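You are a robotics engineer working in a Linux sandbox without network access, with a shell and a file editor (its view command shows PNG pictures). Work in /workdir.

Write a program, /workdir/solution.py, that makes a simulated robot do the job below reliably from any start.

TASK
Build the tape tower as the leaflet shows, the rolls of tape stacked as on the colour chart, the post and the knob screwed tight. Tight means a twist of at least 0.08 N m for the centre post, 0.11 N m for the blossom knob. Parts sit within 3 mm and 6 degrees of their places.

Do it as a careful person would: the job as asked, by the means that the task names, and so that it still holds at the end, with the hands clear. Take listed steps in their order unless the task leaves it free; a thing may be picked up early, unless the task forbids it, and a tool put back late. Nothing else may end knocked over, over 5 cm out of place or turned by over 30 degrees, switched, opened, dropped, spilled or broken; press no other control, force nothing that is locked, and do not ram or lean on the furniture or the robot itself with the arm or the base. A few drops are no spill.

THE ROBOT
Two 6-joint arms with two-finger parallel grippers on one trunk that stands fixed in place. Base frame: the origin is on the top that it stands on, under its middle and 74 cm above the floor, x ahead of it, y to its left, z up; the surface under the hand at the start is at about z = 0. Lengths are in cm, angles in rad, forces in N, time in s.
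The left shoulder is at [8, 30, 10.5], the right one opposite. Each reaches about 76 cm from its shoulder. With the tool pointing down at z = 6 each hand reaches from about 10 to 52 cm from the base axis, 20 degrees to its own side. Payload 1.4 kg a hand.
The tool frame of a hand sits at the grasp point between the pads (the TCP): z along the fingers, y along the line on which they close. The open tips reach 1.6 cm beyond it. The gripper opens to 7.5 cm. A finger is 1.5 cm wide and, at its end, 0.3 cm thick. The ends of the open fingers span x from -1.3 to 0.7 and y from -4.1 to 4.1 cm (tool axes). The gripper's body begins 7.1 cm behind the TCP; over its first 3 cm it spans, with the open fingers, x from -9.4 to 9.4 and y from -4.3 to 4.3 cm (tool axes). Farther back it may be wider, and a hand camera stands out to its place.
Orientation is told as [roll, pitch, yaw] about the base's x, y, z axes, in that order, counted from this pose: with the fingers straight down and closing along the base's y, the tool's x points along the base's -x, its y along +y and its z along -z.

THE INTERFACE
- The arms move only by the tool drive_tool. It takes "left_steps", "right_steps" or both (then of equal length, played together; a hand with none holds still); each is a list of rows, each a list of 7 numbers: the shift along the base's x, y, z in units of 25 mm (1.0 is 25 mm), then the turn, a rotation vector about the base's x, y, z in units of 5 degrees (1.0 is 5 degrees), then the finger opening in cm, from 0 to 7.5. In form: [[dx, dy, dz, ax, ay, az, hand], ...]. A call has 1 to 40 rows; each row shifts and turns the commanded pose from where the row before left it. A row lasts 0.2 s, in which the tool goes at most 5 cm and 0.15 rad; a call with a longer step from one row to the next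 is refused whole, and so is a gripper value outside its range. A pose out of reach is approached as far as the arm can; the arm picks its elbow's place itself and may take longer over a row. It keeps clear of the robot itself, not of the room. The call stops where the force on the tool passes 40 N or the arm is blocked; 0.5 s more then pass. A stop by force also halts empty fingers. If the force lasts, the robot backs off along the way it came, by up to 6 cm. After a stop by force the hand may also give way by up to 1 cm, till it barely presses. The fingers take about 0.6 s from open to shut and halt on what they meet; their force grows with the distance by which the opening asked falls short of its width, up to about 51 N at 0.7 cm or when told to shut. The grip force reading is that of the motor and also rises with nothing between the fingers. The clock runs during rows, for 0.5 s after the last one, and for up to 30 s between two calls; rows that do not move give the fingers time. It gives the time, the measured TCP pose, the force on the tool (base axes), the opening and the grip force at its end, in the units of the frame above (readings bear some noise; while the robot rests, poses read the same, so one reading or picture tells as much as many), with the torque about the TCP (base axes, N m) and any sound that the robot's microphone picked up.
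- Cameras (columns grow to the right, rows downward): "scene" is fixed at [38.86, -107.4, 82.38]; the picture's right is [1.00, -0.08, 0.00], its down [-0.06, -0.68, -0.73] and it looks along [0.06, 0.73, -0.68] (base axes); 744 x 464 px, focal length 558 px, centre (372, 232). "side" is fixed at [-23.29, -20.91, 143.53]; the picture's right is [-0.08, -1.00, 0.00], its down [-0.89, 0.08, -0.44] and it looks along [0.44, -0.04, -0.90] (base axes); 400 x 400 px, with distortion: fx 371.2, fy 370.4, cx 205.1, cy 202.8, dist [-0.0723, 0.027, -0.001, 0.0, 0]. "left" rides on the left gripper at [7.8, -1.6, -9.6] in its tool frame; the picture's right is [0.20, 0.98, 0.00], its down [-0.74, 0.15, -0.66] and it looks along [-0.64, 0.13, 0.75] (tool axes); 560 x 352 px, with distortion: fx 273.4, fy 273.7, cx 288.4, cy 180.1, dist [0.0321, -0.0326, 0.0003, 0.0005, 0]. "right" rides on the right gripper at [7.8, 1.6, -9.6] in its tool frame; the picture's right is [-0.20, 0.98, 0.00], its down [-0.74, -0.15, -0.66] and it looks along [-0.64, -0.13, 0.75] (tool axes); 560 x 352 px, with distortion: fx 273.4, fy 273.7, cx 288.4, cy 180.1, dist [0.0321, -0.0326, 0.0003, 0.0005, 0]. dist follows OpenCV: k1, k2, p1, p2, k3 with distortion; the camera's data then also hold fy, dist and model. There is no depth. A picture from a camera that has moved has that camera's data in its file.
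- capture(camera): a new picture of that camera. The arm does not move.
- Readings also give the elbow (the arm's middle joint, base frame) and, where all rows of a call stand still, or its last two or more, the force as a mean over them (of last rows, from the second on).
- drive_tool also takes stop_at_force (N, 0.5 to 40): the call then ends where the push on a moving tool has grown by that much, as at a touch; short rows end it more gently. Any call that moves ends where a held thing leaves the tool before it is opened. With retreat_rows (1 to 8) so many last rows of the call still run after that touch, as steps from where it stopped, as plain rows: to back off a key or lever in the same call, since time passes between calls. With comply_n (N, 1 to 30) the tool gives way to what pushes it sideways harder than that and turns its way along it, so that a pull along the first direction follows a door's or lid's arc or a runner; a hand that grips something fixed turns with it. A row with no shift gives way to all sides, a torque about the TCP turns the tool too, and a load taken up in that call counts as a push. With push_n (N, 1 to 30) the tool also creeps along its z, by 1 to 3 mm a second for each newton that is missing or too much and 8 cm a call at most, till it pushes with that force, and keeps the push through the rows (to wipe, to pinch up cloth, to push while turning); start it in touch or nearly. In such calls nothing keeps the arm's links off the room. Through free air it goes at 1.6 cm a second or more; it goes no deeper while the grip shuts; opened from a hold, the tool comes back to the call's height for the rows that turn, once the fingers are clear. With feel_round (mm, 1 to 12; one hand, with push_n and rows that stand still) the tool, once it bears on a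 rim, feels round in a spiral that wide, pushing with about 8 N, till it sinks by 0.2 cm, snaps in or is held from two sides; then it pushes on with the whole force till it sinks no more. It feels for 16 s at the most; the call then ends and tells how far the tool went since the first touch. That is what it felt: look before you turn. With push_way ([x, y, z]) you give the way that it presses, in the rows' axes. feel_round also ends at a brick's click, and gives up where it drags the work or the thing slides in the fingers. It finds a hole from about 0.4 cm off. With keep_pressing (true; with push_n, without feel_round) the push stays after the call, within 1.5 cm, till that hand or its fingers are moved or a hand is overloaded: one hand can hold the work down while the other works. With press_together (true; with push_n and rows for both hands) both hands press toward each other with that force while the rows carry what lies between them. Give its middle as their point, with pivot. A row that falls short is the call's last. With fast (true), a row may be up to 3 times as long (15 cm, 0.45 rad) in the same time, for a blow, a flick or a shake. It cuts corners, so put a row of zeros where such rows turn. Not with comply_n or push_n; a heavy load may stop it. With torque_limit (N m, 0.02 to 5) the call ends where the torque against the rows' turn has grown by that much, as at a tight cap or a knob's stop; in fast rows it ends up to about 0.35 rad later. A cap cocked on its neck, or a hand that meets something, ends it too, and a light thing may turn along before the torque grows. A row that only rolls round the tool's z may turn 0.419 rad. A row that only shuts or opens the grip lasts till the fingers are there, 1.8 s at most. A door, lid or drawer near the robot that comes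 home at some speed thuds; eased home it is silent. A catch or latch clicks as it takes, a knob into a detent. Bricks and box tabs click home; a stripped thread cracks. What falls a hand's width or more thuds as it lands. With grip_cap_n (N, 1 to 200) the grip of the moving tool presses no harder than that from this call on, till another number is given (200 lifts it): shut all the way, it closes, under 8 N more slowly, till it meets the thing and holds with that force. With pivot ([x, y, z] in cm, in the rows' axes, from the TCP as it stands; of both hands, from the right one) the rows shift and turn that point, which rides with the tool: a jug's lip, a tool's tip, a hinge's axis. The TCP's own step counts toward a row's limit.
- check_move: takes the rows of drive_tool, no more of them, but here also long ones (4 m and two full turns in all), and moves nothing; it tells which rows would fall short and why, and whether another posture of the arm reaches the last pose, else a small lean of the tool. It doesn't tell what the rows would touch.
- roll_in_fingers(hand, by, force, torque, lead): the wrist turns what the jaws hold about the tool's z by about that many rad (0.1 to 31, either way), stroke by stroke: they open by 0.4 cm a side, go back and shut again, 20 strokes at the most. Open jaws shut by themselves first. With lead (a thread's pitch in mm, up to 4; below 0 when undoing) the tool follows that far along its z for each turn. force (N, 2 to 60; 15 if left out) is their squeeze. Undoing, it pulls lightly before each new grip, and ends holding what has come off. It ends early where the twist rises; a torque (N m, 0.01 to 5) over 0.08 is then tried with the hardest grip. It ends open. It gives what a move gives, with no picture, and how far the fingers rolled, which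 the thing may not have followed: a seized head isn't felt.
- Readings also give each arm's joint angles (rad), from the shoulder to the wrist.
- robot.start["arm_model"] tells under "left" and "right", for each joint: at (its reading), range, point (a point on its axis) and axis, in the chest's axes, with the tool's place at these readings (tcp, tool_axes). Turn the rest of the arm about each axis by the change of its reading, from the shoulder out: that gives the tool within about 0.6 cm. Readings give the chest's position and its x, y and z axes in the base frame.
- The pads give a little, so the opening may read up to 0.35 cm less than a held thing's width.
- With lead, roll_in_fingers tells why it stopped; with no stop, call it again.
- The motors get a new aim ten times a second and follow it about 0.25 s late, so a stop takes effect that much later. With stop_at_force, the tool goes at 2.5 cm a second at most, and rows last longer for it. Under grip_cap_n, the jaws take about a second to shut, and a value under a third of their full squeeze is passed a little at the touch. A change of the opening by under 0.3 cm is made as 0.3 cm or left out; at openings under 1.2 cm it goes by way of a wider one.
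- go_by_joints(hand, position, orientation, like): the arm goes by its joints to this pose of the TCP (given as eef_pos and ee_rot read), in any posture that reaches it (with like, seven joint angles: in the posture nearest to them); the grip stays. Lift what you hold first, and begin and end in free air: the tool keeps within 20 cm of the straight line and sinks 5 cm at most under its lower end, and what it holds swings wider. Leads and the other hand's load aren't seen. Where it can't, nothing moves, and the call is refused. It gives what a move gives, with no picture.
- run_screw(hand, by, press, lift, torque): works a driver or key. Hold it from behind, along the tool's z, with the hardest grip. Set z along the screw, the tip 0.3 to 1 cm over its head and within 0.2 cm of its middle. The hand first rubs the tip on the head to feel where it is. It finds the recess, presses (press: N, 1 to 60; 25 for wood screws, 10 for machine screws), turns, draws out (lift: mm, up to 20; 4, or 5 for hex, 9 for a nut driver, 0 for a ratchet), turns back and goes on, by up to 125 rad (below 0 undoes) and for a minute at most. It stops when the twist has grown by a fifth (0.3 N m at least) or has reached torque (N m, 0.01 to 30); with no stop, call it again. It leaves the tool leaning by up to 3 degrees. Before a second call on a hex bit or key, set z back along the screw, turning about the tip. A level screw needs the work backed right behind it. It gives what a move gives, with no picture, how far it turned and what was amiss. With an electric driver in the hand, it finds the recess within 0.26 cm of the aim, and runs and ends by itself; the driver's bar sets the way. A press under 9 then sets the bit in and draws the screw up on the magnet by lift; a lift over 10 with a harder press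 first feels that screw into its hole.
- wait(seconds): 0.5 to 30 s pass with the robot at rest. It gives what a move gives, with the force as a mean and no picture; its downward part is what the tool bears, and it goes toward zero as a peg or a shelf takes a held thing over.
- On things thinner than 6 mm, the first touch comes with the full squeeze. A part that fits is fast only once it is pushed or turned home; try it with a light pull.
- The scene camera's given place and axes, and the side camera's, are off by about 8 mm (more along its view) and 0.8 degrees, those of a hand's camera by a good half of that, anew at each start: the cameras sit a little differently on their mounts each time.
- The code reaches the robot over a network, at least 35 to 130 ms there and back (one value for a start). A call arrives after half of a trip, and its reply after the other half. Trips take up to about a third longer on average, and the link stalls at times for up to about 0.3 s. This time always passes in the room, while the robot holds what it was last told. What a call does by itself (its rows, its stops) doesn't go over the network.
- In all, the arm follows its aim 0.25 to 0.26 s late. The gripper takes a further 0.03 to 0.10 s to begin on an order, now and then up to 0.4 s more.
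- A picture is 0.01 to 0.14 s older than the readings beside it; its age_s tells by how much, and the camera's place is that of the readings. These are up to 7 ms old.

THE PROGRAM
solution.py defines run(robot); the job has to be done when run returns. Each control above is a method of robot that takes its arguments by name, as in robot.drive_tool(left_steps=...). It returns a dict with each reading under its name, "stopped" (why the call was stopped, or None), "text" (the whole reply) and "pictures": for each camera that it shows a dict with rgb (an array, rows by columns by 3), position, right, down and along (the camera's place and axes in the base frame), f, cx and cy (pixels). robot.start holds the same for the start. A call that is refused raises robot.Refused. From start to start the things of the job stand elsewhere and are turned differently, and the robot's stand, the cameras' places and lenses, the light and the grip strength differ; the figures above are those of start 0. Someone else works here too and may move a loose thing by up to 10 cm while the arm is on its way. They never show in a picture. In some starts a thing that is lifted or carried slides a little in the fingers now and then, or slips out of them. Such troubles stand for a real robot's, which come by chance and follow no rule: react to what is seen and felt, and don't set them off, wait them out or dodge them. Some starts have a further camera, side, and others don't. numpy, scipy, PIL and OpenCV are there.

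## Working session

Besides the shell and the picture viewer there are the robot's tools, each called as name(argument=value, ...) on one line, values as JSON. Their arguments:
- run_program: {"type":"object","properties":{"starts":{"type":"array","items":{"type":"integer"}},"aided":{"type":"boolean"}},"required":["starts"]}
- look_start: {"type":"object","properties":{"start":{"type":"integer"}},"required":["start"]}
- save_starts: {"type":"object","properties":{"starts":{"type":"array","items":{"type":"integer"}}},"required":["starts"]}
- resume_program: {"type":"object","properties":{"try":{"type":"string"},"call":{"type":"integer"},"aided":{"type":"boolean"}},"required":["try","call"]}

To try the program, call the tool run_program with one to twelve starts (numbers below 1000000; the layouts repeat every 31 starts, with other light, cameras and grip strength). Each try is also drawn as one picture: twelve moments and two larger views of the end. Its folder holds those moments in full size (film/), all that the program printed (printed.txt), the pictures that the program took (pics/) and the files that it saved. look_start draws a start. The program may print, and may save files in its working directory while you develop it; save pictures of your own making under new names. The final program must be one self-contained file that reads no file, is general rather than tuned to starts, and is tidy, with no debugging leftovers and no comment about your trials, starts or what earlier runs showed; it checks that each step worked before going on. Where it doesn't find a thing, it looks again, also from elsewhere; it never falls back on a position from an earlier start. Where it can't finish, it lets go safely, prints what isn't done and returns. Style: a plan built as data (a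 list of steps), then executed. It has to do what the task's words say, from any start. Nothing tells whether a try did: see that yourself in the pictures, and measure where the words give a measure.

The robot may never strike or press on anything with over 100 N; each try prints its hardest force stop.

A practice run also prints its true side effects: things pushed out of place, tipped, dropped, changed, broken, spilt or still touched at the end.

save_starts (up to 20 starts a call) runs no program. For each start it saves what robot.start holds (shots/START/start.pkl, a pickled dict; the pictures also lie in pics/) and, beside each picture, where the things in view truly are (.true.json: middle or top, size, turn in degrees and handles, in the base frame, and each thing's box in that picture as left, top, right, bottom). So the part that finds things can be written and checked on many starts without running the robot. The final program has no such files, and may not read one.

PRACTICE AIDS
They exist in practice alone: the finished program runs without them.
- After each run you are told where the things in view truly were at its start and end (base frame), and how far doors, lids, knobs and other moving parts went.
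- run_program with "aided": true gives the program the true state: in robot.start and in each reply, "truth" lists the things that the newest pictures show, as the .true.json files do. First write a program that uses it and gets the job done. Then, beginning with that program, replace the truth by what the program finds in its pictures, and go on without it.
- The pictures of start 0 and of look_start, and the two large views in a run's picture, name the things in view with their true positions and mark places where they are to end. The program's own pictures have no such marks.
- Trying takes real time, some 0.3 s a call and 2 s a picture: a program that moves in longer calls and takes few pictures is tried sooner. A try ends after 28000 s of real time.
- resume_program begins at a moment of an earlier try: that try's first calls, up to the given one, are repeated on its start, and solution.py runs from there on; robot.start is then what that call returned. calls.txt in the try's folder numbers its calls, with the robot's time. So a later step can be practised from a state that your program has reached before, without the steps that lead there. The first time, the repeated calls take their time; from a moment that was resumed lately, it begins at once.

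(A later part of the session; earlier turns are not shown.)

```bash
cd /workdir; cat src/p3_arm.py src/p4_room.py
```

```text
# ----------------------------------------------------------------- the arm

class Arm:
    """One arm. Poses are true ones, as far as the errors of its readings are known."""

    def __init__(self, robot, side):
        self.robot, self.side = robot, side
        self.linkage = Linkage(robot.start["arm_model"][side], np.array(robot.start["chest position"]))
        self.reply = robot.start
        self.opening = OPEN
        self.aim, self.halted = self.reading, False

    def read(self, name):
        return self.reply[f"{self.side}_{name}"]

    @property
    def reading(self):
        axes = Rotation.from_euler("xyz", self.read("ee_rot")).as_matrix() @ FINGERS_DOWN
        return Pose(self.read("eef_pos"), axes)

    @property
    def angles(self):
        return self.linkage.angles(self.reading)

    @property
    def pose(self):
        return self.linkage.true_pose(self.angles)

    def posture(self, pose):
        angles = self.linkage.posture(pose)
        if angles is None:
            raise Trouble("out of reach")
        return angles

    def order(self, pose):
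        """What the readings are to show for the tool to be at a pose."""
        return self.linkage.tool(self.posture(pose))

    def steps(self, orders):
        """The rows that lead from the present aim through these ordered poses."""
        moves = (a.to(b) for a, b in zip([self.aim] + orders, orders))
        return {f"{self.side}_steps": [np.r_[shift / 2.5, spin / (5 * DEG), self.opening].tolist() for shift, spin in moves]}

    def can_pass(self, orders):
        """Whether the robot would let the arm go through these ordered poses."""
        return "short" not in self.robot.check_move(**self.steps(orders))["text"]

    def drive(self, orders, **options):
        orders = [pose for ends in zip([self.aim] + orders, orders) for pose in straight(*ends, 3.6)]
        for first in range(0, len(orders), 40):
            batch = orders[first:first + 40]
            self.reply = self.robot.drive_tool(**self.steps(batch), **options)
            self.halted = bool(self.reply["stopped"]) or "out of reach" in self.reply["text"]
            self.aim = self.reading if self.halted else batch[-1]
            if self.reply["stopped"]:
                raise Trouble(self.reply["stopped"])

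    def follow(self, orders):
        """Move through free air, and make sure of having got there."""
        self.drive(orders)
        shift, spin = self.reading.to(orders[-1])
        if length(shift) > 1.2 or length(spin) > 4 * DEG:
            self.aim = self.reading
        if length(shift) > 3.0 or length(spin) > 7 * DEG:
            raise Trouble("the arm fell short")

    def travel(self, postures):
        orders = [self.linkage.tool(angles) for angles in postures]
        self.follow(straight(self.aim, orders[0], 3.5) + orders[1:])

    def glide(self, pose, step=2.0):
        """Go straight to a pose."""
        self.follow(straight(self.aim, self.order(pose), step))

    def nudge(self, pose, step=1.2):
        """Move by what the readings lack of a pose. This takes up the joints' friction and sag."""
        shift, spin = self.reading.to(self.order(pose))
        self.drive(straight(self.aim, self.aim.turned(spin).shifted(shift), step))

    def settle(self, pose, tolerance=0.15):
        """Nudge till the tool is at a pose; tells how far it still is."""
        for _ in range(4):
            self.nudge(pose)
            if length(self.pose.at - pose.at) < tolerance:
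                break
        return length(self.pose.at - pose.at)

    def grip(self, opening, **options):
        self.opening = float(np.clip(opening, 0, OPEN))
        self.drive([self.aim] * 3, **options)
        return self.read("width")


Mark = namedtuple("Mark", "view ray tone")


class Eye:
    """The hand camera of an arm. Rolls seen from two places tell the arm's errors."""

    MOUNT_SPREAD = np.array([0.5, 0.5, 0.5, 0.4 * DEG, 0.4 * DEG, 0.4 * DEG])

    def __init__(self, arm):
        self.arm = arm
        self.given = arm.reading.inverse() @ View(arm.robot.start["pictures"][arm.side]).given
        self.offset = np.zeros(6)
        self.views, self.marks = [], []
        self.latest, self.learning = None, True
        self.tips = None
        self.table = None

    def mount(self, offset=None):
        offset = self.offset if offset is None else offset
        return self.given.turned(offset[3:]).shifted(offset[:3])

    def look(self):
        view = View(self.arm.robot.capture(camera=self.arm.side)["pictures"][self.arm.side])
        return self.adopt(view, self.arm.read("width"))

    def adopt(self, view, opening):
        view.angles, view.opening = self.arm.linkage.angles(view.given @ self.given.inverse()), opening
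        view.pose = self.tool(view) @ self.mount()
        self.latest = view
        if self.learning:
            self.views.append(view)
        if self.table is not None:
            self.develop(view)
        return view

    def tool(self, view):
        return self.arm.linkage.true_pose(view.angles)

    def develop(self, view):
        view.develop(self.table, [self.mount().inverse().place(piece) for piece in finger_pieces(view.opening)])

    def mark(self, view, seen):
        """Note the ray on which a roll's ring was seen."""
        ray = view.pose.inverse().place(seen.pose.at + UP * ROLL_HEIGHT)
        self.marks.append(Mark(view, ray / length(ray), seen.tone))

    def adjust(self):
        """Learn from the first pictures the table's colour and the errors of the readings."""
        self.table = np.median([view.rgb[:130:3, ::3] for view in self.views], (0, 1, 2))
        self.tips = fingertips(self.views)
        self.calibrate()
        for tolerances in ((40, 15, 5), (15, 5)):
            self.marks = []
            for view in self.views:
                self.develop(view)
                for seen in filter(None, (sighting(view, "roll", guess) for guess in first_guesses(view, "roll"))):
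                    self.mark(view, seen)
            self.calibrate(tolerances)
        self.marks = []

    def stop_learning(self):
        self.views, self.marks, self.learning = [], [], False

    def _places(self, cameras):
        """Where each mark's ray meets the height of the rings, and the ray itself."""
        starts = np.array([cameras[mark.view].at for mark in self.marks]).reshape(-1, 3)
        rays = np.array([cameras[mark.view].axes @ mark.ray for mark in self.marks]).reshape(-1, 3)
        rays = rays * (starts[:, 2:] - ROLL_HEIGHT) / np.maximum(-rays[:, 2:], 0.05)
        return (starts + rays)[:, :2], rays

    def _pairs(self, tolerance):
        """Pairs of marks that are likely the same roll, with weights that turn cm into pixels."""
        places, rays = self._places({mark.view: mark.view.pose for mark in self.marks})
        lengths = np.linalg.norm(rays, axis=1)
        slant = rays[:, :2] / rays[:, 2:]
        spreads = (lengths / 270)[:, None, None] ** 2 * (np.eye(2) + slant[:, :, None] * slant[:, None])
        first, second = np.triu_indices(len(places), 1)
        weights = np.linalg.inv(np.linalg.cholesky(spreads[first] + spreads[second] + 0.02 ** 2 * np.eye(2)))
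        gaps = np.linalg.norm(np.einsum("nij,nj->ni", weights, places[first] - places[second]), axis=1)
        tones = np.array([mark.tone for mark in self.marks]).reshape(-1, 3)
        alike = (gaps < tolerance) & (np.linalg.norm(tones[first] - tones[second], axis=1) < 0.3)
        return first[alike], second[alike], weights[alike]

    def calibrate(self, tolerances=(5,)):
        """Fit the errors of the readings and the camera's mount to the marks and the fingertips."""
        linkage, views = self.arm.linkage, {mark.view for mark in self.marks}
        spread = np.r_[self.MOUNT_SPREAD, linkage.ERROR_SPREAD]
        corners = (TIP + [0, OPEN / 2, 0]) * [[1, -1, 1], [1, 1, 1]]

        def misses(x, first, second, weights, scale):
            mount = self.mount(x[:6] * spread[:6])
            places, _ = self._places({v: linkage.true_pose(v.angles, x[6:] * spread[6:]) @ mount for v in views})
            gaps = np.einsum("nij,nj->ni", weights, places[first] - places[second])
            size = (gaps ** 2).sum(1, keepdims=True) / scale ** 2 + 1e-9
            tips = (self.views[0].project(corners, mount) - self.tips).ravel()
            return np.r_[x, tips / 1.2, (gaps * np.sqrt(np.log1p(size) / size)).ravel()]

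        for tolerance in tolerances:
            x = least_squares(misses, np.r_[self.offset, linkage.errors] / spread, max_nfev=12,
                              args=(*self._pairs(tolerance), tolerance / 5)).x * spread
            self.offset, linkage.errors = x[:6], x[6:]
            for view in self.views:
                view.pose = self.tool(view) @ self.mount()


# ------------------------------------------------------- keeping clear of things

# The hand and the arm are balls (x, y, z, radius). All that stands in the room,
# but for the boards, is made of upright columns (x, y, radius, foot, top).

FIFTHS = np.linspace(0.2, 1, 5)


@functools.lru_cache(maxsize=None)
def hand_balls(opening, camera):
    """The camera with its bracket (the first five), the fingers and the gripper's body, in tool axes."""
    balls = [(camera[0] + 0.2, camera[1], camera[2] - 0.5, 2.2)]
    balls += [(x, camera[1] * x / camera[0], -10.8, 1.0) for x in (1.0, 2.5, 4.0, 5.5)]
    for z in (1.55, 0.8, 0.0, -0.7, -1.5, -2.4, -3.3, -4.2, -5.2, -6.2):
        back = np.interp(-z, [-1.55, 0.7, 4.0, 6.2], [0.65, 2.3, 4.5, 6.5])
        thick = np.interp(-z, [-1.55, 1.4, 5.0], [0.3, 0.7, 2.5])
        balls += [(x, side * (opening / 2 + y), z, 0.0) for x in np.linspace(-back, 0.55, math.ceil(back / 1.1) + 1)
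                  for y in (0, thick) for side in (-1, 1)]
    balls += [(x, y, -7.3, 1.1) for x in np.linspace(-8.4, -0.4, 7) for y in np.linspace(-3.3, 3.3, 6)]
    balls += [(x, y, -9.3, 1.6) for x in (-7.9, -4.4, -0.9) for y in (-2.8, 0, 2.8)]
    return np.array(balls + [(-4.4, 0, z, 4.0) for z in (-11.5, -15.0)])


def arm_balls(linkage, angles):
    """Upper arm (the first three), forearm and wrist."""
    shoulder, elbow, knuckle, wrist = linkage.chain(angles)
    outward = turn_z(angles[0]) @ turn_y(angles[1:4].sum()) @ [-1, 0, 0]
    upper, fore = np.outer([0, 0.6, 1], elbow - shoulder) + shoulder, np.outer(FIFTHS, knuckle - elbow) + elbow
    return np.c_[np.r_[upper, fore, [wrist, wrist + 6 * outward]], [3.8, 3.8, 5.2, 3.8, 3.8, 3.8, 3.8, 4.2, 4.0, 3.8]]


def line_gaps(balls, start, end):
    """For each set of balls, how far it stays from its own stretch of a line."""
    along, offsets = (end - start)[..., None, :], balls[..., :3] - start[..., None, :]
    share = np.clip((offsets * along).sum(-1) / (along ** 2).sum(-1), 0, 1)
    return (np.linalg.norm(offsets - share[..., None] * along, axis=-1) - balls[..., 3]).min(-1)


def carried(pose, balls):
    return np.c_[pose.place(balls[:, :3]), balls[:, 3]]


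def ball_columns(balls):
    return [(x, y, radius, z - radius, z + radius) for x, y, z, radius in balls]


def arm_columns(eye):
    """An arm that stands still, with its hand and its pedestal."""
    arm = eye.arm
    hand = [(-1, y, z, 2.4 - 0.15 * z) for y in (-4, 4) for z in (0, -4)]
    hand += [(-4.4, 0, -9, 6.0), (-4.4, 0, -14, 4.2), (3, 0, -10.5, 2.2), (*eye.given.at, 2.8)]
    balls = np.r_[carried(arm.pose, np.array(hand)), arm_balls(arm.linkage, arm.angles)]
    return ball_columns(balls) + pedestal_columns(arm.linkage.foot)


def part_columns(kind, pose):
    """The columns of a part; one that doesn't stand upright is a row of short ones."""
    columns = []
    for x, y, radius, foot, top in KINDS[kind].columns:
        if pose.lean < 15 * DEG:
            at = pose.place([x, y, foot])
            columns.append((at[0], at[1], radius, at[2], at[2] + top - foot))
        else:
            middles = pose.place([(x, y, z) for z in np.linspace(foot, top, math.ceil((top - foot) / radius) + 1)])
            columns += ball_columns([(*middle, radius) for middle in middles])
    return columns


def part_balls(kind, pose):
    """Points round a part, for when it is a hand's load."""
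    rings = [circle(12) * radius + (x, y, z) for x, y, radius, foot, top in KINDS[kind].columns
             for z in np.linspace(foot, top, math.ceil((top - foot) / 1.5) + 1)]
    return np.pad(pose.place(np.concatenate(rings)), ((0, 0), (0, 1)))


def pedestal_columns(foot):
    """An arm's pedestal and the plate that it is bolted to."""
    return [(foot[0], foot[1], 4.8, 0, 14.0)] + [(foot[0] + x, foot[1] + y, 2.2, 0, 0.9)
                                                for x in (-1.8, 1.8) for y in (-8.2, -5, 5, 8.2)]


def mast_columns():
    foot = [(0, 0, 5.3, 0, 4.2), (0, 0, 4.7, 4.0, 5.6), (0, 0, 3.6, 5.0, 11.8)]
    return foot + [(-0.45 * (z - 10), 0, 2.8, z - 1.5, z + 1.5) for z in range(12, 60, 3)]


def column_gaps(balls, columns):
    """For each set of balls, how far it stays from the nearest column."""
    columns = np.reshape(columns, (-1, 5))
    low, high = (limit(balls[..., :3].reshape(-1, 3), 0) for limit in (np.min, np.max))
    reach = columns[:, 2:3] + 7
    columns = columns[((columns[:, :2] > low[:2] - reach) & (columns[:, :2] < high[:2] + reach)).all(1)
                      & (columns[:, 4] > low[2] - 7)]
    x, y, z, radius = (balls[..., k, None] for k in range(4))
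    level = np.hypot(x - columns[:, 0], y - columns[:, 1]) - columns[:, 2]
    height = np.maximum(columns[:, 3] - z, z - columns[:, 4])
    gaps = np.hypot(np.maximum(level, 0), np.maximum(height, 0)) + np.minimum(np.maximum(level, height), 0)
    return (gaps - radius).min((1, 2), initial=9.0)


def board_distances(points, board):
    """How far points are from a board, taken with its stand and all the room behind it."""
    back, side, up = np.moveaxis(board.pose.inverse().place(points), -1, 0)
    face = up * math.sin(board.lean) - back * math.cos(board.lean)
    return np.maximum.reduce([face, np.abs(side) - board.width / 2, up - board.height * math.cos(board.lean)])


class Space:
    """What one arm has to keep clear of, given its fingers' opening and its load.

    leeway is how much nearer to the upper arm the camera may come than is sure to be allowed.
    """

    LIFTS = np.array([(0, 0), (7, 0), (0, 8), (8, 8), (16, 0), (18, -12), (14, 14), (28, -18), (28, 0), (40, -20)]) * DEG

    def __init__(self, eye, columns, boards, opening=OPEN, load=(), floor=0.0, leeway=0.0):
        self.linkage, self.columns, self.boards = eye.arm.linkage, columns, boards
        self.floor, self.leeway = floor, leeway
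        self.hand = np.r_[hand_balls(round(opening, 1), tuple(eye.given.at)), np.reshape(load, (-1, 4))]

    def gaps(self, postures, floor=True):
        """How far the hand, its load and the arm stay from everything, in each posture."""
        hand = np.array([carried(self.linkage.true_pose(angles), self.hand) for angles in postures])
        arm = np.array([arm_balls(self.linkage, angles) for angles in postures])
        whole = np.concatenate([hand, arm[:, 1:]], 1)
        foot = self.linkage.foot
        upper = arm[:, 0, :3], arm[:, 2, :3]
        itself = np.minimum.reduce([line_gaps(hand[:, :5], *upper) - 5.0 + self.leeway, line_gaps(hand[:, 5:], *upper) - 5.0,
                                    line_gaps(hand, foot, foot + 7 * UP) - 5.7])
        gaps = [column_gaps(hand, self.columns + pedestal_columns(foot)[1:]), column_gaps(arm[:, 1:], self.columns),
                3 * itself]
        gaps += [(whole[..., 2] - whole[..., 3]).min(1) - self.floor] * floor
        gaps += [(board_distances(whole[..., :3], board) - whole[..., 3]).min(1) - 0.7 for board in self.boards]
        return np.min(gaps, 0)

    def gap(self, poses, floor=True, exact=True):
        """The least gap over some poses of the tool; minus infinity if one is out of reach."""
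        postures = [self.linkage.solve(pose) if exact else self.linkage.posture(pose) for pose in poses]
        return -np.inf if any(angles is None for angles in postures) else self.gaps(postures, floor).min()

    def between(self, start, end, step=1.0):
        """Postures from one to another, each a row's length apart, without the first."""
        ends = [self.linkage.tool(angles) for angles in (start, (start + end) / 2, end)]
        moves = [a.to(b) for a, b in zip(ends, ends[1:])]
        rows = 2 * max(max(length(shift) / 3.0, length(spin) / 0.11) for shift, spin in moves)
        return list(np.linspace(start, end, math.ceil(rows / step) + 2)[1:])

    def lifted(self, angles):
        """The posture itself, and some in which the hand is higher or nearer."""
        low, high = self.linkage.limits.T
        changes = [[0, -back, -stretch, back + stretch, 0, 0] for back, stretch in self.LIFTS[1:]]
        return [angles] + [np.clip(angles + change, np.maximum(low + 2 * DEG, [-4, -4, 12 * DEG, -4, -4, -4]), high - 2 * DEG)
                           for change in changes]

    def route(self, start, goal, margin=1.3):
        """Postures that lead clear of everything to a goal."""
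        leave, arrive = np.minimum(self.gaps([start, goal]) - 0.15, margin)
        exits = [(a, way) for a in self.lifted(start) for way in [self.between(start, a, 0.6)] if self.gaps(way).min() > leave]
        entries = [(b, way) for b in self.lifted(goal) for way in [self.between(b, goal, 0.6)] if self.gaps(way).min() > arrive]
        pairs = sorted(itertools.product(exits, entries), key=lambda pair: len(pair[0][1]) + len(pair[1][1]))
        for (a, _), (b, _) in pairs:
            gaps = self.gaps(self.between(a, b, 0.6))
            steps = np.arange(len(gaps)) * 0.25
            if (gaps > np.minimum.reduce([leave + steps, arrive + steps[::-1], np.full(len(gaps), margin)])).all():
                corners = [start] + [via for via in (a, b) if via is not start and via is not goal] + [goal]
                return [angles for ends in zip(corners, corners[1:]) for angles in self.between(*ends)]
        raise Trouble("no clear way")
```

```bash
cd /workdir; cat src/p6_look.py
```

```text
# ------------------------------------------------------------ looking round

class Scout:
    """Takes the hand camera round the table."""

    # Swing toward the mast, reach, height, tilt and turn of the hand, for the first look round.
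    TOUR = [(70, 19, 15, 0, 60), (65, 20, 17, 5, 0), (35, 24, 14, 0, 105), (32, 22, 17, 5, 0),
            (38, 18, 14, 0, -112), (10, 25, 20, 15, 0), (0, 26, 14, 15, 55), (-10, 26, 14, 15, -55),
            (-38, 18, 14, 0, 112), (-32, 22, 17, 5, 0), (-35, 24, 14, 0, -105), (-65, 22, 17, 5, 0),
            (-70, 22, 15, 0, -55)]
    ABOVE_ALL = ROD_TOP + 0.6

    def __init__(self, robot, side):
        self.arm = Arm(robot, side)
        self.eye = Eye(self.arm)
        idle = Eye(Arm(robot, "left" if side == "right" else "right"))
        self.bench = Bench(self.eye, mast_columns() + arm_columns(idle))
        self.foot = self.arm.linkage.foot
        self.rest = self.arm.reading
        self.lookout = Pose([*self.rest.at[:2], max(self.rest.at[2], 15)], tool_axes(bearing(self.rest.at - self.foot), 8 * DEG))

    def go(self, pose, space):
        self.arm.travel(space.route(self.arm.angles, self.arm.posture(pose)))

    def tour(self):
        """Look round from near the arm's foot, and find the base."""
        self.eye.adopt(View(self.arm.robot.start["pictures"][self.arm.side]), OPEN)
        self.arm.glide(self.lookout)
        inward = -np.sign(self.foot[1]) * DEG
        space = self.bench.space(floor=self.ABOVE_ALL)
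        for swing, reach, height, tilt, spin in self.TOUR[::1 if self.arm.angles[0] / inward > -20 else -1]:
            pose = Pose(self.foot + reach * heading(swing * inward) + UP * height,
                        tool_axes((swing + spin) * inward, tilt * DEG))
            if space.gap([pose]) > 1.3:
                self.go(pose, space)
                self.eye.look()
        self.eye.adjust()
        if not self.bench.find_base(self.eye.views) or apart(self.bench.tower.pose.at, self.foot) > 46:
            raise Trouble("the base is not within this arm's reach")

    def stand_down(self):
        """Go back to where the arm stood at first."""
        self.go(self.lookout, self.bench.space())
        self.arm.follow(straight(self.arm.aim, self.rest, 2.0))

    def survey(self):
        """Place the base, the boards and the parts, and look further till nothing is missing."""
        self.tour()
        self.bench.find_boards()
        for view in self.eye.views:
            self.bench.update(view)
        for _ in range(14):
            if self.bench.complete():
                break
            self.bench.note_extent()
            self.peer(self.bench.unseen(self.bench.tower.pose.at, 50))
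        self.eye.calibrate()
        self.bench.find_base(self.eye.views)
        self.bench.find_boards()
        self.bench.note_extent()
        self.eye.stop_learning()

    def outlooks(self):
        """Poses of the tool from which to look at the table."""
        for swing, reach, height, tilt, spin in itertools.product(
                range(-105, 106, 15), (16, 24, 32, 40, 48, 55), (13.5, 18), (0, 15, 30), (0, -50, 50, -105, 105)):
            pose = Pose(self.foot + reach * heading(swing * DEG) + UP * height, tool_axes((swing + spin) * DEG, tilt * DEG))
            angles = self.arm.linkage.solve(pose, margin=4 * DEG)
            if angles is not None:
                yield pose, angles

    def peer(self, interest):
        """Look from where the patches of most interest show best."""
        bench, lens, now = self.bench, self.eye.latest, self.arm.angles
        chosen = np.argsort(-interest)[:250]
        cells, interest = bench.cells[chosen] + UP, interest[chosen]
        scored = []
        for pose, angles in self.outlooks():
            camera = pose @ self.eye.mount()
            rays = cells - camera.at
            grains = (rays ** 2).sum(1) / -rays[:, 2] / lens.focal[0]
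            pixels = lens.project(cells, camera)
            shown = np.isfinite(lens.sample(pixels + [[[-14, -14]], [[14, -14]], [[-14, 14]], [[14, 14]]])[..., 0]).all(0)
            gains = interest * shown * np.clip((0.36 - grains) / 0.2, 0, 1) / (1 + 0.1 * length(angles - now))
            scored.append((gains, pose, camera))
        scored = sorted(scored, key=lambda entry: -entry[0].sum())[:120]
        scored.sort(key=lambda entry: -entry[0] @ bench.in_sight(entry[2].at, cells))
        space = bench.space(floor=self.ABOVE_ALL)
        gains, pose, _ = next((entry for entry in scored if space.gap([entry[1]]) > 2), (None, None, None))
        if pose is None:
            bench.grains[chosen[:60]] = 0.12
            return None
        self.go(pose, bench.space())
        view, before = self.eye.look(), bench.grains.copy()
        bench.update(view)
        tried = chosen[gains > 0]
        bench.grains[tried] = np.minimum(bench.grains[tried], np.minimum(before[tried], 0.38) / 2 + 0.06)
        return view


def working_sides(start):
    """Both arms' names, first that of the arm on whose side the scene camera shows the rolls."""
    view = View(start["pictures"]["scene"])
    middle = np.array([(x, y, 0.0) for x in range(10, 50, 2) for y in range(-45, 45, 2)])
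    view.develop(np.nanmedian(view.sample(view.project(middle), view.rgb), 0))
    rolls = filter(None, (sighting(view, "roll", guess) for guess in first_guesses(view, "roll")))
    return ("left", "right") if sum(seen.pose.at[1] for seen in rolls) > 0 else ("right", "left")
```

```bash
cd /workdir; cat src/p7_plan.py
```

```text
# ---------------------------------------------------------- choosing a grip

# How a kind of part is gripped: at which height, how far beyond the TCP, its width
# there, with what force, and how far the fingers may lean when it is set in place.
Grip = namedtuple("Grip", "height depth width force lean")
GRIPS = {
    "post": Grip(5.2, 0.0, 1.9, 22, 26 * DEG),
    "spindle": Grip(5.3, 0.0, 2.6, 22, 31 * DEG),
    "roll": Grip(1.1, 0.9, 4.0, 14, 26 * DEG),
    "plate": Grip(1.4, 0.9, 2.9, 28, 36 * DEG),
    "knob": Grip(1.2, 0.9, 3.25, 22, 21 * DEG),
}
SCREWS = ("post", "knob")
# By how much the fingers open beyond a part: to take it, to take it in a tight place, and to let it go.
WIDE, NARROW, LOOSE = 2.6, 1.5, 1.1
HOVER = 7.5
LEAST_GAP = 0.25

Grasp = namedtuple("Grasp", "tool opening")
# Where a part is to be set down: its pose there, and the heights above that at
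# which it may bump into something on the way, the highest first.
Goal = namedtuple("Goal", "pose ledges")
# How it gets there: its pose with the yaw chosen, and from how high it is let go.
Placing = namedtuple("Placing", "pose drop")


# An edge by which shut fingers can draw a part nearer: how far beyond its middle it is,
# how high, and the longest pull on it. A roll that is pulled by its bore tips easily.
Hook = namedtuple("Hook", "beyond height pull")
HOOKS = {
    "roll": (Hook(ROLL_RADIUS + 0.3, ROLL_HEIGHT, 20.0), Hook(-ROLL_BORE + 0.3, ROLL_HEIGHT, 5.0)),
    "plate": (Hook(HUB_RADIUS, HUB_TOP - 0.2, 20.0),),
    "knob": (Hook(KNOB_RADIUS, KNOB_HEIGHT - 0.2, 20.0),),
}


def hook_pose(part, hook, axes):
    """The tool with the underside of its shut fingers at a part's edge."""
    outward = heading(bearing(axes[:, 2]))
    under = np.cross(axes[:, 2], np.cross(outward, UP))
    edge = part.pose.at + hook.beyond * outward + hook.height * UP
    return Pose(edge + axes @ [0.3, 0, -0.45] - 0.35 * under, axes)


def grip_pose(part, yaw, tilt):
    grip, axes = GRIPS[part.kind], tool_axes(yaw, tilt)
    return Pose(part.pose.place(UP * grip.height) - grip.depth * axes[:, 2], axes)


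def facing(tool):
    """The yaw and the tilt of a tool whose fingers close along a level line."""
    yaw = bearing(tool.axes[:, 1]) - 90 * DEG
    return yaw, math.atan2(tool.axes[:, 2] @ heading(yaw), -tool.axes[2, 2])


def backed(tool, rise):
    """The tool raised, and drawn back the more, the more it leans."""
    return tool.shifted(rise * (UP - tool.axes[:, 2] * [1, 1, 0]))


def ranked(candidates, surcharge):
    """The choices of some (cost, choice) pairs with their whole costs, the cheapest first.

    A choice's surcharge is only worked out once it can matter.
    """
    queue = sorted((cost, k, False, choice) for k, (cost, choice) in enumerate(candidates))
    while queue and queue[0][0] < np.inf:
        cost, k, whole, choice = heapq.heappop(queue)
        if whole:
            yield choice, cost
        else:
            heapq.heappush(queue, (cost + surcharge(choice), k, True, choice))


def gap_cost(gap, wanted):
    return np.inf if gap < LEAST_GAP else 2 * max(0.0, 1 - gap / wanted) ** 2


class Planner:
    """Chooses how to hold a part so that it can be both taken and set down."""

    def __init__(self, bench):
        self.bench, self.linkage = bench, bench.eye.arm.linkage
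        self.failures = []

    def shunning(self, tool):
        """What it costs to bring the tool to much the same pose as has failed before."""
        count = sum(apart(tool.at, failed.at) < 3 and length(tool.to(failed)[1]) < 22 * DEG for failed in self.failures)
        return 3 * count if count < 4 else np.inf

    def strain(self, tool):
        """How awkward a pose of the tool is; infinite if it is out of reach."""
        angles = self.linkage.solve(tool)
        if angles is None:
            return np.inf
        spare = np.minimum(angles - self.linkage.limits[:, 0], self.linkage.limits[:, 1] - angles).min()
        return (0.25 * angles[5] ** 2 + 0.3 * angles[4] ** 2 + ((facing(tool)[1] - 10 * DEG) / (30 * DEG)) ** 2 / 2
                + max(0, 1 - angles[2] / (35 * DEG)) ** 2 + max(0, 1 - spare / (12 * DEG)) ** 2)

    def crowding(self, part, grasp):
        """What it costs to bring the open fingers down round a part; infinite if they would hit something."""
        way = [backed(grasp.tool, rise) for rise in (0, 2.5, 1.2, 5, HOVER)]
        for leeway in (0.0, 1.5) if apart(part.pose.at, self.linkage.foot) < 20 else (0.0,):
            space = self.bench.space(part, opening=grasp.opening, floor=part.pose.at[2], leeway=leeway)
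            if space.gap(way[:2]) > LEAST_GAP:
                return gap_cost(space.gap(way, floor=False, exact=False), 1.4) + 1.5 * leeway
        return np.inf

    def grasps(self, part, goal):
        """The ways to take a part, to a goal if one is given, the best first."""
        radial, placings = bearing(part.pose.at - self.linkage.foot), {}

        def surcharge(grasp):
            cost, hold = self.crowding(part, grasp), grasp.tool.inverse() @ part.pose
            if goal is None or cost == np.inf:
                return cost
            key = tuple((hold.axes if part.kind == "plate" else hold.axes[:, 2]).round(2).ravel())
            if key not in placings:
                placings[key] = self.placing(part, hold, goal)[1]
            return cost + placings[key]

        tools = [grip_pose(part, radial + spin * DEG, tilt * DEG) for spin in range(-120, 121, 15) for tilt in range(-55, 46, 5)]
        costs = [self.strain(tool) + self.shunning(tool) for tool in tools]
        grasps = [(cost + extra, Grasp(tool, GRIPS[part.kind].width + beyond))
                  for cost, tool in zip(costs, tools) for beyond, extra in ((WIDE, 0), (NARROW, 1.2))]
        return (grasp for grasp, _ in ranked(grasps, surcharge))

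    def placing(self, part, hold, goal):
        return next(self.placings(part, hold, goal), (None, np.inf))

    def placings(self, part, hold, goal, slack=0.0):
        """The ways to set a held part down with their costs, the best first."""
        grip, tool = GRIPS[part.kind], hold.inverse()
        yaw, tilt = facing(tool)
        if goal.ledges and abs(tilt) > grip.lean + slack:
            return iter(())
        space = self.bench.space(part, opening=grip.width + LOOSE)
        top = max(goal.ledges, default=0.0) + 3
        drops = np.arange(0, top - 2.9, 0.5) if part.kind == "roll" else [0.0]
        if part.kind == "plate" and goal.ledges:
            yaws = goal.pose.yaw + np.arange(3) * 120 * DEG
        else:
            yaws = bearing(goal.pose.at - self.linkage.foot) - yaw + np.arange(-120, 121, 15) * DEG

        def surcharge(placing):
            way = [placing.pose.shifted(UP * rise) @ tool for rise in np.linspace(placing.drop, top, 6)]
            if part.kind in SCREWS and goal.ledges:
                way += [placing.pose.turned(-UP * spin * DEG) @ tool for spin in (30, 60, 90)]
            return gap_cost(space.gap(way, floor=False), 0.8) + self.strain(way[5]) / 2

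        poses = [upright(goal.pose.at, yaw) for yaw in yaws]
        return ranked([(strain / 2 + 0.6 * drop, Placing(pose, drop))
                       for pose in poses for strain in [self.strain(pose @ tool)] for drop in drops], surcharge)

    def arc(self, seat):
        """Poses of the tool, 8 degrees apart, for the longest clockwise stroke on a screw."""
        part = Part(seat.kind, self.bench.tower.place(seat))
        space = self.bench.space(seat, opening=GRIPS[seat.kind].width + 1.6)
        radial, arcs = bearing(part.pose.at - self.linkage.foot), []
        for tilt in np.arange(0, 26, 5) * DEG:
            tools = [grip_pose(part, radial + spin * DEG, tilt) for spin in range(104, -105, -8)]
            free = [self.strain(tool) < np.inf and space.gap([tool], floor=False) > 0.9 for tool in tools]
            arcs += [[tool for tool, _ in run] for ok, run in itertools.groupby(zip(tools, free), lambda pair: pair[1]) if ok]
        return min(arcs, key=lambda arc: 2 * np.mean([self.strain(tool) for tool in arc]) - len(arc), default=[])

    def hauls(self, part, hook):
        """The tool's poses for hooking a part, each with the shift that draws it nearer, the best first."""
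        space, outward = self.bench.space(part, opening=0.0, floor=part.pose.at[2]), bearing(part.pose.at - self.linkage.foot)
        distance = np.clip(apart(part.pose.at, self.linkage.foot) - 59, 5, hook.pull)

        def surcharge(haul):
            tool, shift = haul
            way = [backed(tool, rise) for rise in (3, 6)] + [tool.shifted(shift * share) for share in np.linspace(0, 1, 6)]
            swept = np.array([part_balls(part.kind, part.pose.shifted(shift * share)) for share in np.linspace(0.2, 1, 8)])
            return (gap_cost(space.gap(way, floor=False), 1.4) + gap_cost(space.gap(way), 0.5)
                    + min(3, gap_cost(column_gaps(swept, space.columns).min(), 1.5)))

        hauls = [(hook_pose(part, hook, tool_axes(yaw, tilt * DEG, roll * DEG)), -distance * heading(yaw))
                 for yaw in outward + np.arange(-45, 46, 15) * DEG for tilt in range(30, 71, 5) for roll in (-90, 90)]
        costs = [self.strain(tool) + self.shunning(tool) for tool, _ in hauls]
        return (haul for haul, _ in ranked(zip(costs, hauls), surcharge))

    def free_spot(self, part, hold):
        """A placing on a free patch of the table, from where the part is easy to take."""
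        bench, radius = self.bench, KINDS[part.kind].radius
        spots = bench.cells[bench.beyond == 0]
        columns = [column for column in bench.columns() if column[3] < 15]
        room = np.minimum.reduce([np.min([np.linalg.norm(spots[:, :2] - c[:2], axis=1) - c[2] for c in columns], 0)]
                                 + [board_distances(spots, board) for board in bench.boards]) - radius
        costs = (np.maximum(1 - room / 6, 0) ** 2 * 6 + ((np.linalg.norm(spots - self.linkage.foot, axis=1) - 40) / 14) ** 2
                 + np.linalg.norm(spots - part.pose.at, axis=1) / 50)
        placings = (self.placing(part, hold, Goal(Pose(spots[k]), ()))[0] for k in np.argsort(costs) if room[k] > 1.2)
        return next(filter(None, placings), None)
```

```bash
cd /workdir; cat src/p8_build.py
```

```text
# ---------------------------------------------------------------- building

# The heights at which the foot of a part may land on something on its way home.
LEDGES = {
    "post": (STUD_TOP,),
    "spindle": (PEG_TOP,),
    "roll": (BASE_TOP + PIN_TOP, BASE_TOP + SHOULDER),
    "plate": (BASE_TOP + ROD_TOP, BASE_TOP + PIN_TOP),
    "knob": (BASE_TOP + ROD_TOP,),
}
# How far above home a part may come to rest and still be in: screws wait on their threads.
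STANDS_PROUD = {"post": 0.9, "spindle": 0.7, "roll": 0.6, "plate": 0.45, "knob": 0.7}
# Where round the likeliest place a hole is sought, along the hand's heading and across it.
SEARCH = 0.06 * np.array([(-1, 0), (-1, 0), (-3, 0), (1, 0), (-5, 0), (-1, 2), (-1, -2), (-3, -2), (-3, 2), (1, 2), (1, -2),
                          (3, 0), (-7, 0), (-5, 2), (-5, -2), (-1, 4), (-1, -4), (5, 0)])
BESIDE_HOLE = (0.0, 0.65)
# The twist to screw to, and the grip for that.
TWISTS = {"post": (0.125, 35), "knob": (0.18, 30)}


class Builder(Scout):
    """Takes the parts, sets them in place and screws them tight."""

    def __init__(self, robot, side):
        super().__init__(robot, side)
        self.planner = Planner(self.bench)
        self.load, self.hold, self.purpose = None, None, None

    # Steps of the plan.

    def make_room(self, _seat=None):
        """Move away the parts that the tower, once it is higher, would shut in at the arm's foot."""
        self.purpose = None
        for _ in range(8):
            shut_in = [part for part in self.bench.parts if part.kind != "post" and apart(part.pose.at, self.foot) < 11.5
                       and apart(part.pose.at, self.bench.tower.pose.at) < 22]
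            if self.load:
                self.set_aside()
            elif not any(self.go_for(part) for part in shut_in):
                return

    def install(self, seat):
        """Bring a part to its seat, by way of a new grip where that is needed, and see that it sits there."""
        tower = self.bench.tower
        for _ in range(16):
            if seat in tower.filled:
                view = self.eye.look()
                if tower.track(view, (), steady=False) and self.shows(seat, view) or self.shows(seat, self.overlook()):
                    return
                tower.filled.remove(seat)
                self.bench.unsee(tower.pose.at, 25)
                raise Trouble("the part is not at its place")
            if self.load is None:
                self.fetch(seat)
                continue
            placing = self.purpose == seat and self.choose_placing(self.goal(seat))
            if placing:
                self.insert(seat, placing)
            else:
                self.set_aside()
        raise Trouble("the part doesn't get there")

    def tighten(self, seat):
        """Turn a screw, stroke by stroke, till its twist is well over what is asked."""
        arm, tower, grip = self.arm, self.bench.tower, GRIPS[seat.kind]
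        wanted, force = TWISTS[seat.kind]
        twists = []
        for stroke in range(24):
            arc = self.planner.arc(seat)
            if len(arc) < 6:
                raise Trouble("no room to turn the screw")
            arc = [tower.pose.inverse() @ tool for tool in arc]
            self.swing_back([tower.pose @ tool for tool in arc], grip.width + 1.6)
            before = tower.pose
            self.sight()
            arc = [before.shifted(tower.pose.at - before.at) @ tool for tool in arc]
            arm.settle(arc[0], 0.12)
            if abs(arm.grip(0, grip_cap_n=force) - grip.width) > 0.5:
                raise Trouble("the screw is not between the fingers")
            done, rows, tight = 1, 2, False
            while done < len(arc) and not tight:
                arm.drive([arm.order(tool) for tool in arc[done:done + rows]])
                twists.append(arm.read("torque")[2])
                beyond_friction = np.array(twists[-3:]) - np.clip(np.median(twists), 0.03, 0.08)
                done, rows = done + rows, 1 if beyond_friction[-1] > 0.05 else 2
                tight = len(twists) > 2 and max(beyond_friction.mean(), beyond_friction[-1] - 0.08) > wanted
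            note("twists", stroke, np.array(twists[-9:]))  #DBG
            arm.grip(grip.width + 1.6)
            if tight:
                self.rise(3)
                return self.sight()
        raise Trouble("the screw doesn't come tight")

    def withdraw(self, _seat=None):
        """Take the hand clear of the tower."""
        self.rise(3)
        outward = bearing(self.bench.tower.pose.at - self.foot)
        space = self.bench.space(floor=ROD_TOP)
        poses = [Pose(self.foot + 20 * heading(outward + swing * DEG) + 20 * UP, tool_axes(outward + swing * DEG, 10 * DEG))
                 for swing in (0, -20, 20, -40, 40)]
        self.go(max(poses, key=lambda pose: min(space.gap([pose]), 5)), self.bench.space())

    # Taking a part.

    def goal(self, seat):
        return Goal(self.bench.tower.place(seat), [height - seat.height for height in LEDGES[seat.kind]])

    def find(self, seat):
        """The part for a seat. If none is known, it is sought ever farther round where one was last missed."""
        bench = self.bench
        for spread in np.geomspace(11, 80, 24):
            if bench.part_for(seat):
                return bench.part_for(seat)
            self.peer(bench.unseen(bench.tower.pose.at if bench.last_loss is None else bench.last_loss, spread))
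        bench.unsee(bench.tower.pose.at, 100)
        raise Trouble("the part is nowhere to be seen")

    def fetch(self, seat):
        """Take the part for a seat, or else do what brings that nearer."""
        part, self.purpose = self.find(seat), seat
        if self.go_for(part, self.goal(seat)) or self.go_for(part) or self.haul(part):
            return
        self.planner.failures.clear()
        self.purpose = None
        others = sorted(self.bench.parts, key=lambda other: apart(other.pose.at, part.pose.at))[1:]
        if not any(self.go_for(other) for other in others if apart(other.pose.at, part.pose.at) < 14):
            raise Trouble("the part can't be reached")

    def go_for(self, part, goal=None):
        """Look at a part from above, and take it if it is as expected; tells whether there was a way to try."""
        arm, grasps = self.arm, itertools.islice(self.planner.grasps(part, goal), 40)
        grasp = next((grasp for grasp in grasps if self.can_come_at(*grasp, HOVER)), None)
        if grasp is None:
            return False
        note("fetch", self.purpose and self.purpose.colour or part.kind, part.pose.at, "r %.0f" % apart(part.pose.at, self.foot), np.array(facing(grasp.tool)) / DEG, grasp.opening, goal is not None)  #DBG
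        high = self.hover(part, *grasp, HOVER)
        grasp = grasp._replace(tool=grip_pose(part, *facing(grasp.tool)))
        if high and (self.purpose is None or self.bench.part_for(self.purpose) is part):
            self.planner.failures.append(grasp.tool)
            if self.planner.crowding(part, grasp) < np.inf and arm.can_pass(straight(arm.aim, arm.order(grasp.tool), 2)):
                self.take(part, grasp.tool, high)
        return True

    def can_go(self, space, poses):
        """Whether there is a way to the first of some poses, and the robot lets the tool go on through the others."""
        arm = self.arm
        try:
            way = space.route(arm.angles, arm.posture(poses[0]))
            return arm.can_pass([arm.linkage.tool(angles) for angles in way[::-4][::-1]] + [arm.order(pose) for pose in poses[1:]])
        except Trouble:
            return False

    def can_come_at(self, tool, opening, rise):
        self.arm.opening = opening
        return self.can_go(self.bench.space(opening=opening), [backed(tool, rise * share) for share in (1, 0.5, 0)])

    def hover(self, part, tool, opening, rise):
        """Look at a part from above a pose; gives the picture if the part is still about there."""
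        expected, space = part.pose, self.bench.space(opening=opening)
        self.arm.opening = opening
        self.go(backed(tool, rise), space)
        view = self.eye.look()
        self.bench.update(view)
        note("hover", part.view is view, part.pose.at - expected.at)  #DBG
        if part.view is not view:
            self.planner.failures.append(tool)
        return view if part.view is view and apart(part.pose.at, expected.at) < 2 else None

    def take(self, part, tool, high):
        arm, grip, looks, opening = self.arm, GRIPS[part.kind], KINDS[part.kind], self.arm.opening
        arm.glide(backed(tool, 2.5))
        low = self.eye.look()
        outline, posts = outline_of(part.kind, part.tone), self.bench.columns(part)
        found = fit([high, low], part.pose, outline, freedom(1, 0.3, yaw=0.2 if looks.period else 0), posts)
        check = fit([low], found.pose, outline, freedom(0.5, 0.1), posts, (3, 2))
        note("near", found.pose.at - part.pose.at, "%.2f %d" % found[1:], check.pose.at - found.pose.at, "%.2f %d" % check[1:])  #DBG
        if check.share < 0.4 or apart(found.pose.at, part.pose.at) > 1.0:
            return arm.glide(backed(tool, HOVER))
        pose = check.pose
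        tool = tool.shifted(pose.at - part.pose.at)
        arm.glide(backed(tool, 0.4), 1.2)
        arm.settle(tool, 0.2)
        width = arm.grip(0, grip_cap_n=grip.force)
        if abs(width - grip.width) > 0.45:
            arm.grip(opening)
            arm.glide(backed(tool, HOVER))
            raise Trouble("the fingers closed to %.1f cm" % width)
        hold = arm.pose.inverse() @ pose
        self.load, self.hold = part, hold.shifted([0, -hold.place(UP * grip.height)[1], 0])
        note("hold", hold.place(UP * grip.height))  #DBG
        self.bench.parts.remove(part)
        self.planner.failures.clear()
        arm.glide(backed(arm.pose, 4), 1.5)

    def haul(self, part):
        """Draw a far part nearer with the tips of the shut fingers; tells whether there was a way to try."""
        arm, expected = self.arm, part.pose.at
        hooks = HOOKS.get(part.kind, ()) if apart(expected, self.foot) > 50 else ()
        hauls = (haul for hook in hooks for haul in itertools.islice(self.planner.hauls(part, hook), 25))
        tool, shift = next((haul for haul in hauls if self.can_come_at(haul[0], 0.0, 6)), (None, None))
        if tool is None:
            return False
        note("haul", part.kind, part.pose.at, shift, tool.axes[:, 2], tool.at - part.pose.at)  #DBG
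        if self.hover(part, tool, 0.0, 6):
            tool = tool.shifted(part.pose.at - expected)
            arm.glide(backed(tool, 1.0))
            arm.settle(tool, 0.3)
            for pose in straight(tool, tool.shifted(shift), 1.0):
                arm.nudge(pose)
                note("drag", arm.pose.at - pose.at, arm.read("force"))  #DBG
            arm.glide(backed(arm.pose, 5))
            self.bench.forget(part)
            self.bench.last_loss = part.pose.at + shift
        return True

    # Setting it down.

    def space(self):
        """What the hand has to keep clear of, with its load if it has one."""
        if self.load is None:
            return self.bench.space(opening=self.arm.opening)
        return self.bench.space(opening=GRIPS[self.load.kind].width, load=part_balls(self.load.kind, self.hold))

    def choose_placing(self, goal):
        """The best way to set the load down, if possible one that the robot allows all the way; None if there is none."""
        def allowed(placing):
            return self.can_go(self.space(), [placing.pose.shifted(UP * rise) @ self.hold.inverse()
                                              for rise in (goal.ledges[0] + 3, placing.drop - 0.3)])

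        found = [placing for placing, _ in itertools.islice(self.planner.placings(self.load, self.hold, goal, 4 * DEG), 8)]
        return next(itertools.chain(filter(allowed, found), found), None)

    def carry(self, pose):
        """Take the load through free air till it is at a pose."""
        self.go(pose @ self.hold.inverse(), self.space())

    def load_columns(self, tool):
        return part_columns(self.load.kind, tool @ self.hold) if self.load else []

    def overlook(self, axes=None):
        """Look at the tower from beside it, where the hand and its load hide little of it, if possible with these axes."""
        tower, lens, space = self.bench.tower, self.eye.latest, self.space()
        outward = bearing(tower.pose.at - self.foot)

        def shown(tool):
            camera = tool @ self.eye.mount()
            points = tower.pose.place(tower.outline(tower.pose.inverse().place(camera.at)).points)
            inside = np.isfinite(lens.sample(lens.project(points, camera))[:, 0])
            return (inside & ~hidden(camera.at, points, self.load_columns(tool))).sum() * (2 if tool.axes is axes else 1)

        turns = [tool_axes(outward + spin * DEG, tilt * DEG) for spin in (-25, 0, 25) for tilt in (10, 22)] + [axes]
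        tools = [Pose(tower.pose.at + turn_z(outward) @ [-back, side, height], each) for each in turns if each is not None
                 for back, side, height in itertools.product((2, 6, 10), (-13, -8, 8, 13), (16, 20))]
        tools = sorted((tool for tool in tools if space.gap([tool]) > 2), key=shown, reverse=True)
        for tool in tools[:1] + [tool for tool in tools if apart(tool.at, tools[0].at) > 12][:1]:
            self.go(tool, space)
            view = self.eye.look()
            if tower.track(view, self.load_columns(self.eye.tool(view)), steady=False):
                note("overlook", tower.pose.at, "%.1f" % (tower.pose.yaw / DEG), "%.2f %d" % tower.last)  #DBG
                return view
        raise Trouble("the tower is nowhere to be seen")

    def sight(self, height=None):
        """See where the tower is, unless the plate hides it, and how the load sits; height is that of its foot, if known."""
        view, tower = self.eye.look(), self.bench.tower
        before = tower.pose  #DBG
        shown = tower.track(view, self.load_columns(self.eye.tool(view)), steady=self.load is not None)
        if not shown and not (self.load and self.load.kind == "plate"):
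            raise Trouble("the tower doesn't show")
        note("tower", tower.pose.at - before.at, "%.1f" % ((tower.pose.yaw - before.yaw) / DEG), "z %.2f" % tower.pose.at[2], "%.2f %d" % tower.last)  #DBG
        if self.load:
            self.see_load(view, height)
        return view

    def see_load(self, view, height=None):
        """Fit the load to a picture: where it was, or else slid down the pads. height is that of its foot, if known."""
        tool, kind = self.eye.tool(view), self.load.kind
        pose, yaw, outline = tool @ self.hold, facing(tool)[0], outline_of(kind, self.load.tone)
        if height is not None:
            pose = Pose([*pose.at[:2], height], pose.axes)
        spin, lean = 0.1 * bool(KINDS[kind].period), 0.002 if kind == "knob" else 0.02
        found = fit([view], pose, outline, [0.25, 0.12, 0.03, lean, lean, spin], (), (8, 5, 2.5, 2), yaw=yaw)
        fits = [found]  #DBG
        if found.share < 0.5 or apart(found.pose.at, pose.at) > 0.17:
            spread = [0.25, 0.12, 0.8 if height is None else 0.03, lean, 3 * lean, 2 * spin]
            starts = [pose.shifted(-down * UP).turned(spin * sense * UP) for sense in ((-2, 0, 2) if spin else (0,))
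                      for down in ((0, 0.4, 0.8, 1.3) if height is None else (0,))]
            slid = max((fit([view], pose, outline, spread, (), (12, 8, 5, 2.5, 2), start, yaw) for start in starts),
                       key=lambda each: each.share)
            fits.append(slid)  #DBG
            found = slid if slid.share > max(found.share + 0.1, 0.42) else found
        note("inhand", *(f"{(turn_z(-yaw) @ d[0]).round(2)} {(turn_z(-yaw) @ d[1] / DEG).round(1)} {f.share:.2f} {f.count}" for f in fits for d in [(tool @ self.hold).to(f.pose)]))  #DBG
        self.hold = tool.inverse() @ (found.pose if found.share > 0.3 else pose)

    def lower(self, target, ledges, depth):
        """Lower the load onto a pose, till it bears on something or is at a depth; tells how high it is then.

        The arm is soft: what the load bears on shows in how far the tool lags behind its aim.
        """
        arm, lag, height = self.arm, 0.0, (self.arm.pose @ self.hold).at[2] - target.at[2]
        for _ in range(60):
            if height <= depth + 0.1:
                break
            near = min(abs(height - ledge - 0.2) for ledge in (*ledges, 0.0)) < 0.9
            step, before = 0.3 if near else 0.7, height - arm.aim.at[2]
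            if lag < 0.75:
                arm.nudge(target.shifted(UP * (height - step)) @ self.hold.inverse())
            else:
                arm.drive([arm.aim.shifted(-0.3 * UP)])
            height = (arm.pose @ self.hold).at[2] - target.at[2]
            lag += height - arm.aim.at[2] - before
            note("low", (arm.pose @ self.hold).at - target.at, "%.2f" % lag)  #DBG
            if arm.halted:
                break
            if lag > (1.15 if near else 1.6):
                arm.drive([arm.aim.shifted(UP * (lag - 0.8))])
                break
        return height

    def wiggle(self):
        """Move the load round in a small circle and twist it to and fro, to free it where it binds."""
        arm, axis = self.arm, (self.arm.aim @ self.hold).at
        ways = [*circle(8), *circle(8), np.zeros(3)]
        arm.drive([arm.aim.turned(UP * way[1] * 4 * DEG, axis).shifted(0.25 * way) for way in ways])

    def insert(self, seat, placing):
        """Set the load on its seat, looking and trying again where it lands on a ledge, and let it go."""
        arm, tower, kind = self.arm, self.bench.tower, seat.kind
        ledges, local = self.goal(seat).ledges, tower.pose.inverse() @ placing.pose
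        depth, home = placing.drop + 0.1 if kind == "roll" else -0.4, placing.drop + STANDS_PROUD[kind]

        def line_up(shift):
            arm.glide((tower.pose @ local).shifted(UP * (ledges[0] + 0.9)) @ self.hold.inverse(), 1.2)
            self.sight()
            return (tower.pose @ local).shifted(turn_z(facing(arm.pose)[0]) @ [*shift, 0])

        if kind == "plate":
            self.see_load(self.overlook((placing.pose @ self.hold.inverse()).axes))
        self.carry((tower.pose @ local).shifted(UP * (ledges[0] + 3)))
        self.sight()
        if kind == "knob":
            self.feel_height(line_up(BESIDE_HOLE), ledges[0])
        for shift in SEARCH:
            target = line_up(shift)
            rest = self.lower(target, ledges, depth)
            note("REST", seat.colour or kind, "%.2f" % rest, shift)  #DBG
            for _ in range(2):
                if home < rest < ledges[0] - 0.25:
                    self.wiggle()
                    rest = self.lower(target, ledges, depth)
                    note("REST", "+", "%.2f" % rest)  #DBG
            if rest <= home or kind == "roll" and rest < ledges[-1] - ROLL_HEIGHT - 0.5:
                return self.release(seat, ledges[0] + 3 - rest)
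            self.sight(next((target.at[2] + ledge for ledge in ledges if -0.25 < rest - ledge < 1.6), None))
            self.rise(max(ledges[0] + 0.9 - rest, 0.5))
        raise Trouble("the part doesn't go on")

    def feel_height(self, target, ledge):
        """Touch the load down on a ledge, which tells how far it stands out of the fingers."""
        rest = self.lower(target, [ledge], ledge - 0.7)
        note("FELT", "%.2f" % rest)  #DBG
        self.sight(target.at[2] + ledge)
        self.rise(0.9)

    def release(self, seat, rise):
        """Let the load go at its seat; a screw is first started on its thread."""
        arm, axis = self.arm, (self.arm.pose @ self.hold).at
        if seat.kind in SCREWS:
            arm.drive([arm.order(arm.pose.turned(-UP * spin * DEG, axis).shifted(-0.6 * UP)) for spin in range(8, 89, 8)])
        self.load = None
        self.bench.tower.filled.append(seat)
        arm.grip(GRIPS[seat.kind].width + LOOSE)
        self.rise(rise)

    def shows(self, seat, view):
        """Whether a picture shows a part at a seat."""
        home, outline = self.bench.tower.place(seat), seat_outline(seat)
        if seat.kind == "knob":
            home = upright(home.at, knob_yaw(view, home.at + 0.35 * UP))
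        spread = freedom(0.1 if seat.colour else 0.02, 0.5, 0.01, 0.1 * (seat.kind == "knob"))
        found = fit([view], home, outline, spread, self.bench.tower.columns(seat), (8, 5, 2.5, 2))
        note("CONFIRM", seat.colour or seat.kind, found.pose.at - home.at, "%.1f" % (found.pose.lean / DEG), "%.2f %d" % found[1:])  #DBG
        return found.share > 0.35 and found.count > 10 and abs(found.pose.at[2] - home.at[2]) < STANDS_PROUD[seat.kind]

    def set_aside(self):
        """Set the load down on a free patch of the table."""
        arm, part = self.arm, self.load
        placing = self.planner.free_spot(part, self.hold)
        if placing is None:
            raise Trouble("no free place on the table")
        note("aside", placing.pose.at)  #DBG
        self.carry(placing.pose.shifted(3 * UP))
        view = self.eye.look()
        self.see_load(view)
        self.bench.load_columns = self.load_columns(arm.pose)
        self.bench.update(view)
        self.bench.load_columns = []
        if column_gaps(part_balls(part.kind, placing.pose)[None], self.bench.columns()).min() < 0.6:
            return
        arm.glide(placing.pose.shifted(1.2 * UP) @ self.hold.inverse(), 1.2)
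        self.lower(placing.pose, (), -0.8)
        pose = arm.pose @ self.hold
        part.pose, part.weight, self.load = upright(pose.at * [1, 1, 0], pose.yaw), 0.0, None
        self.bench.parts.append(part)
        arm.grip(GRIPS[part.kind].width + WIDE)
        arm.glide(backed(arm.pose, 5))

    # Small moves.

    def rise(self, height):
        self.arm.glide(self.arm.pose.shifted(UP * height), 1.5)

    def swing_back(self, arc, opening):
        """Bring the open fingers round a screw, at the start of a stroke."""
        arm = self.arm
        nearest = int(np.argmin([length(arm.pose.to(tool)[1]) for tool in arc]))
        arm.opening = opening
        if apart(arm.pose.at, arc[nearest].at) > 1.0:
            self.go(arc[nearest].shifted(4.5 * UP), self.bench.space(opening=opening))
            self.sight()
        arm.glide(arc[nearest], 1.5)
        if nearest:
            arm.follow([arm.order(tool) for tool in arc[nearest - 1::-1]])

    def give_up(self):
        """Set down what the hand holds, and take it clear."""
        for _ in range(4):
            if self.load:
                self.set_aside()
        self.withdraw()

    def recover(self):
        """After trouble: see whether the load is still there, and get the hand into free air."""
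        arm = self.arm
        if self.load and abs(arm.read("width") - GRIPS[self.load.kind].width) > 0.6:
            self.load = None
            self.bench.unsee(arm.pose.at, 25)
        if self.load is None:
            arm.grip(min(arm.read("width") + 1.2, OPEN))
        if arm.pose.at[2] < 13:
            near_tower = apart(arm.pose.at, self.bench.tower.pose.at) < BASE_RADIUS
            arm.glide(arm.pose.shifted(UP * (14.5 - arm.pose.at[2])) if near_tower else backed(arm.pose, 4))
        self.overlook()
```

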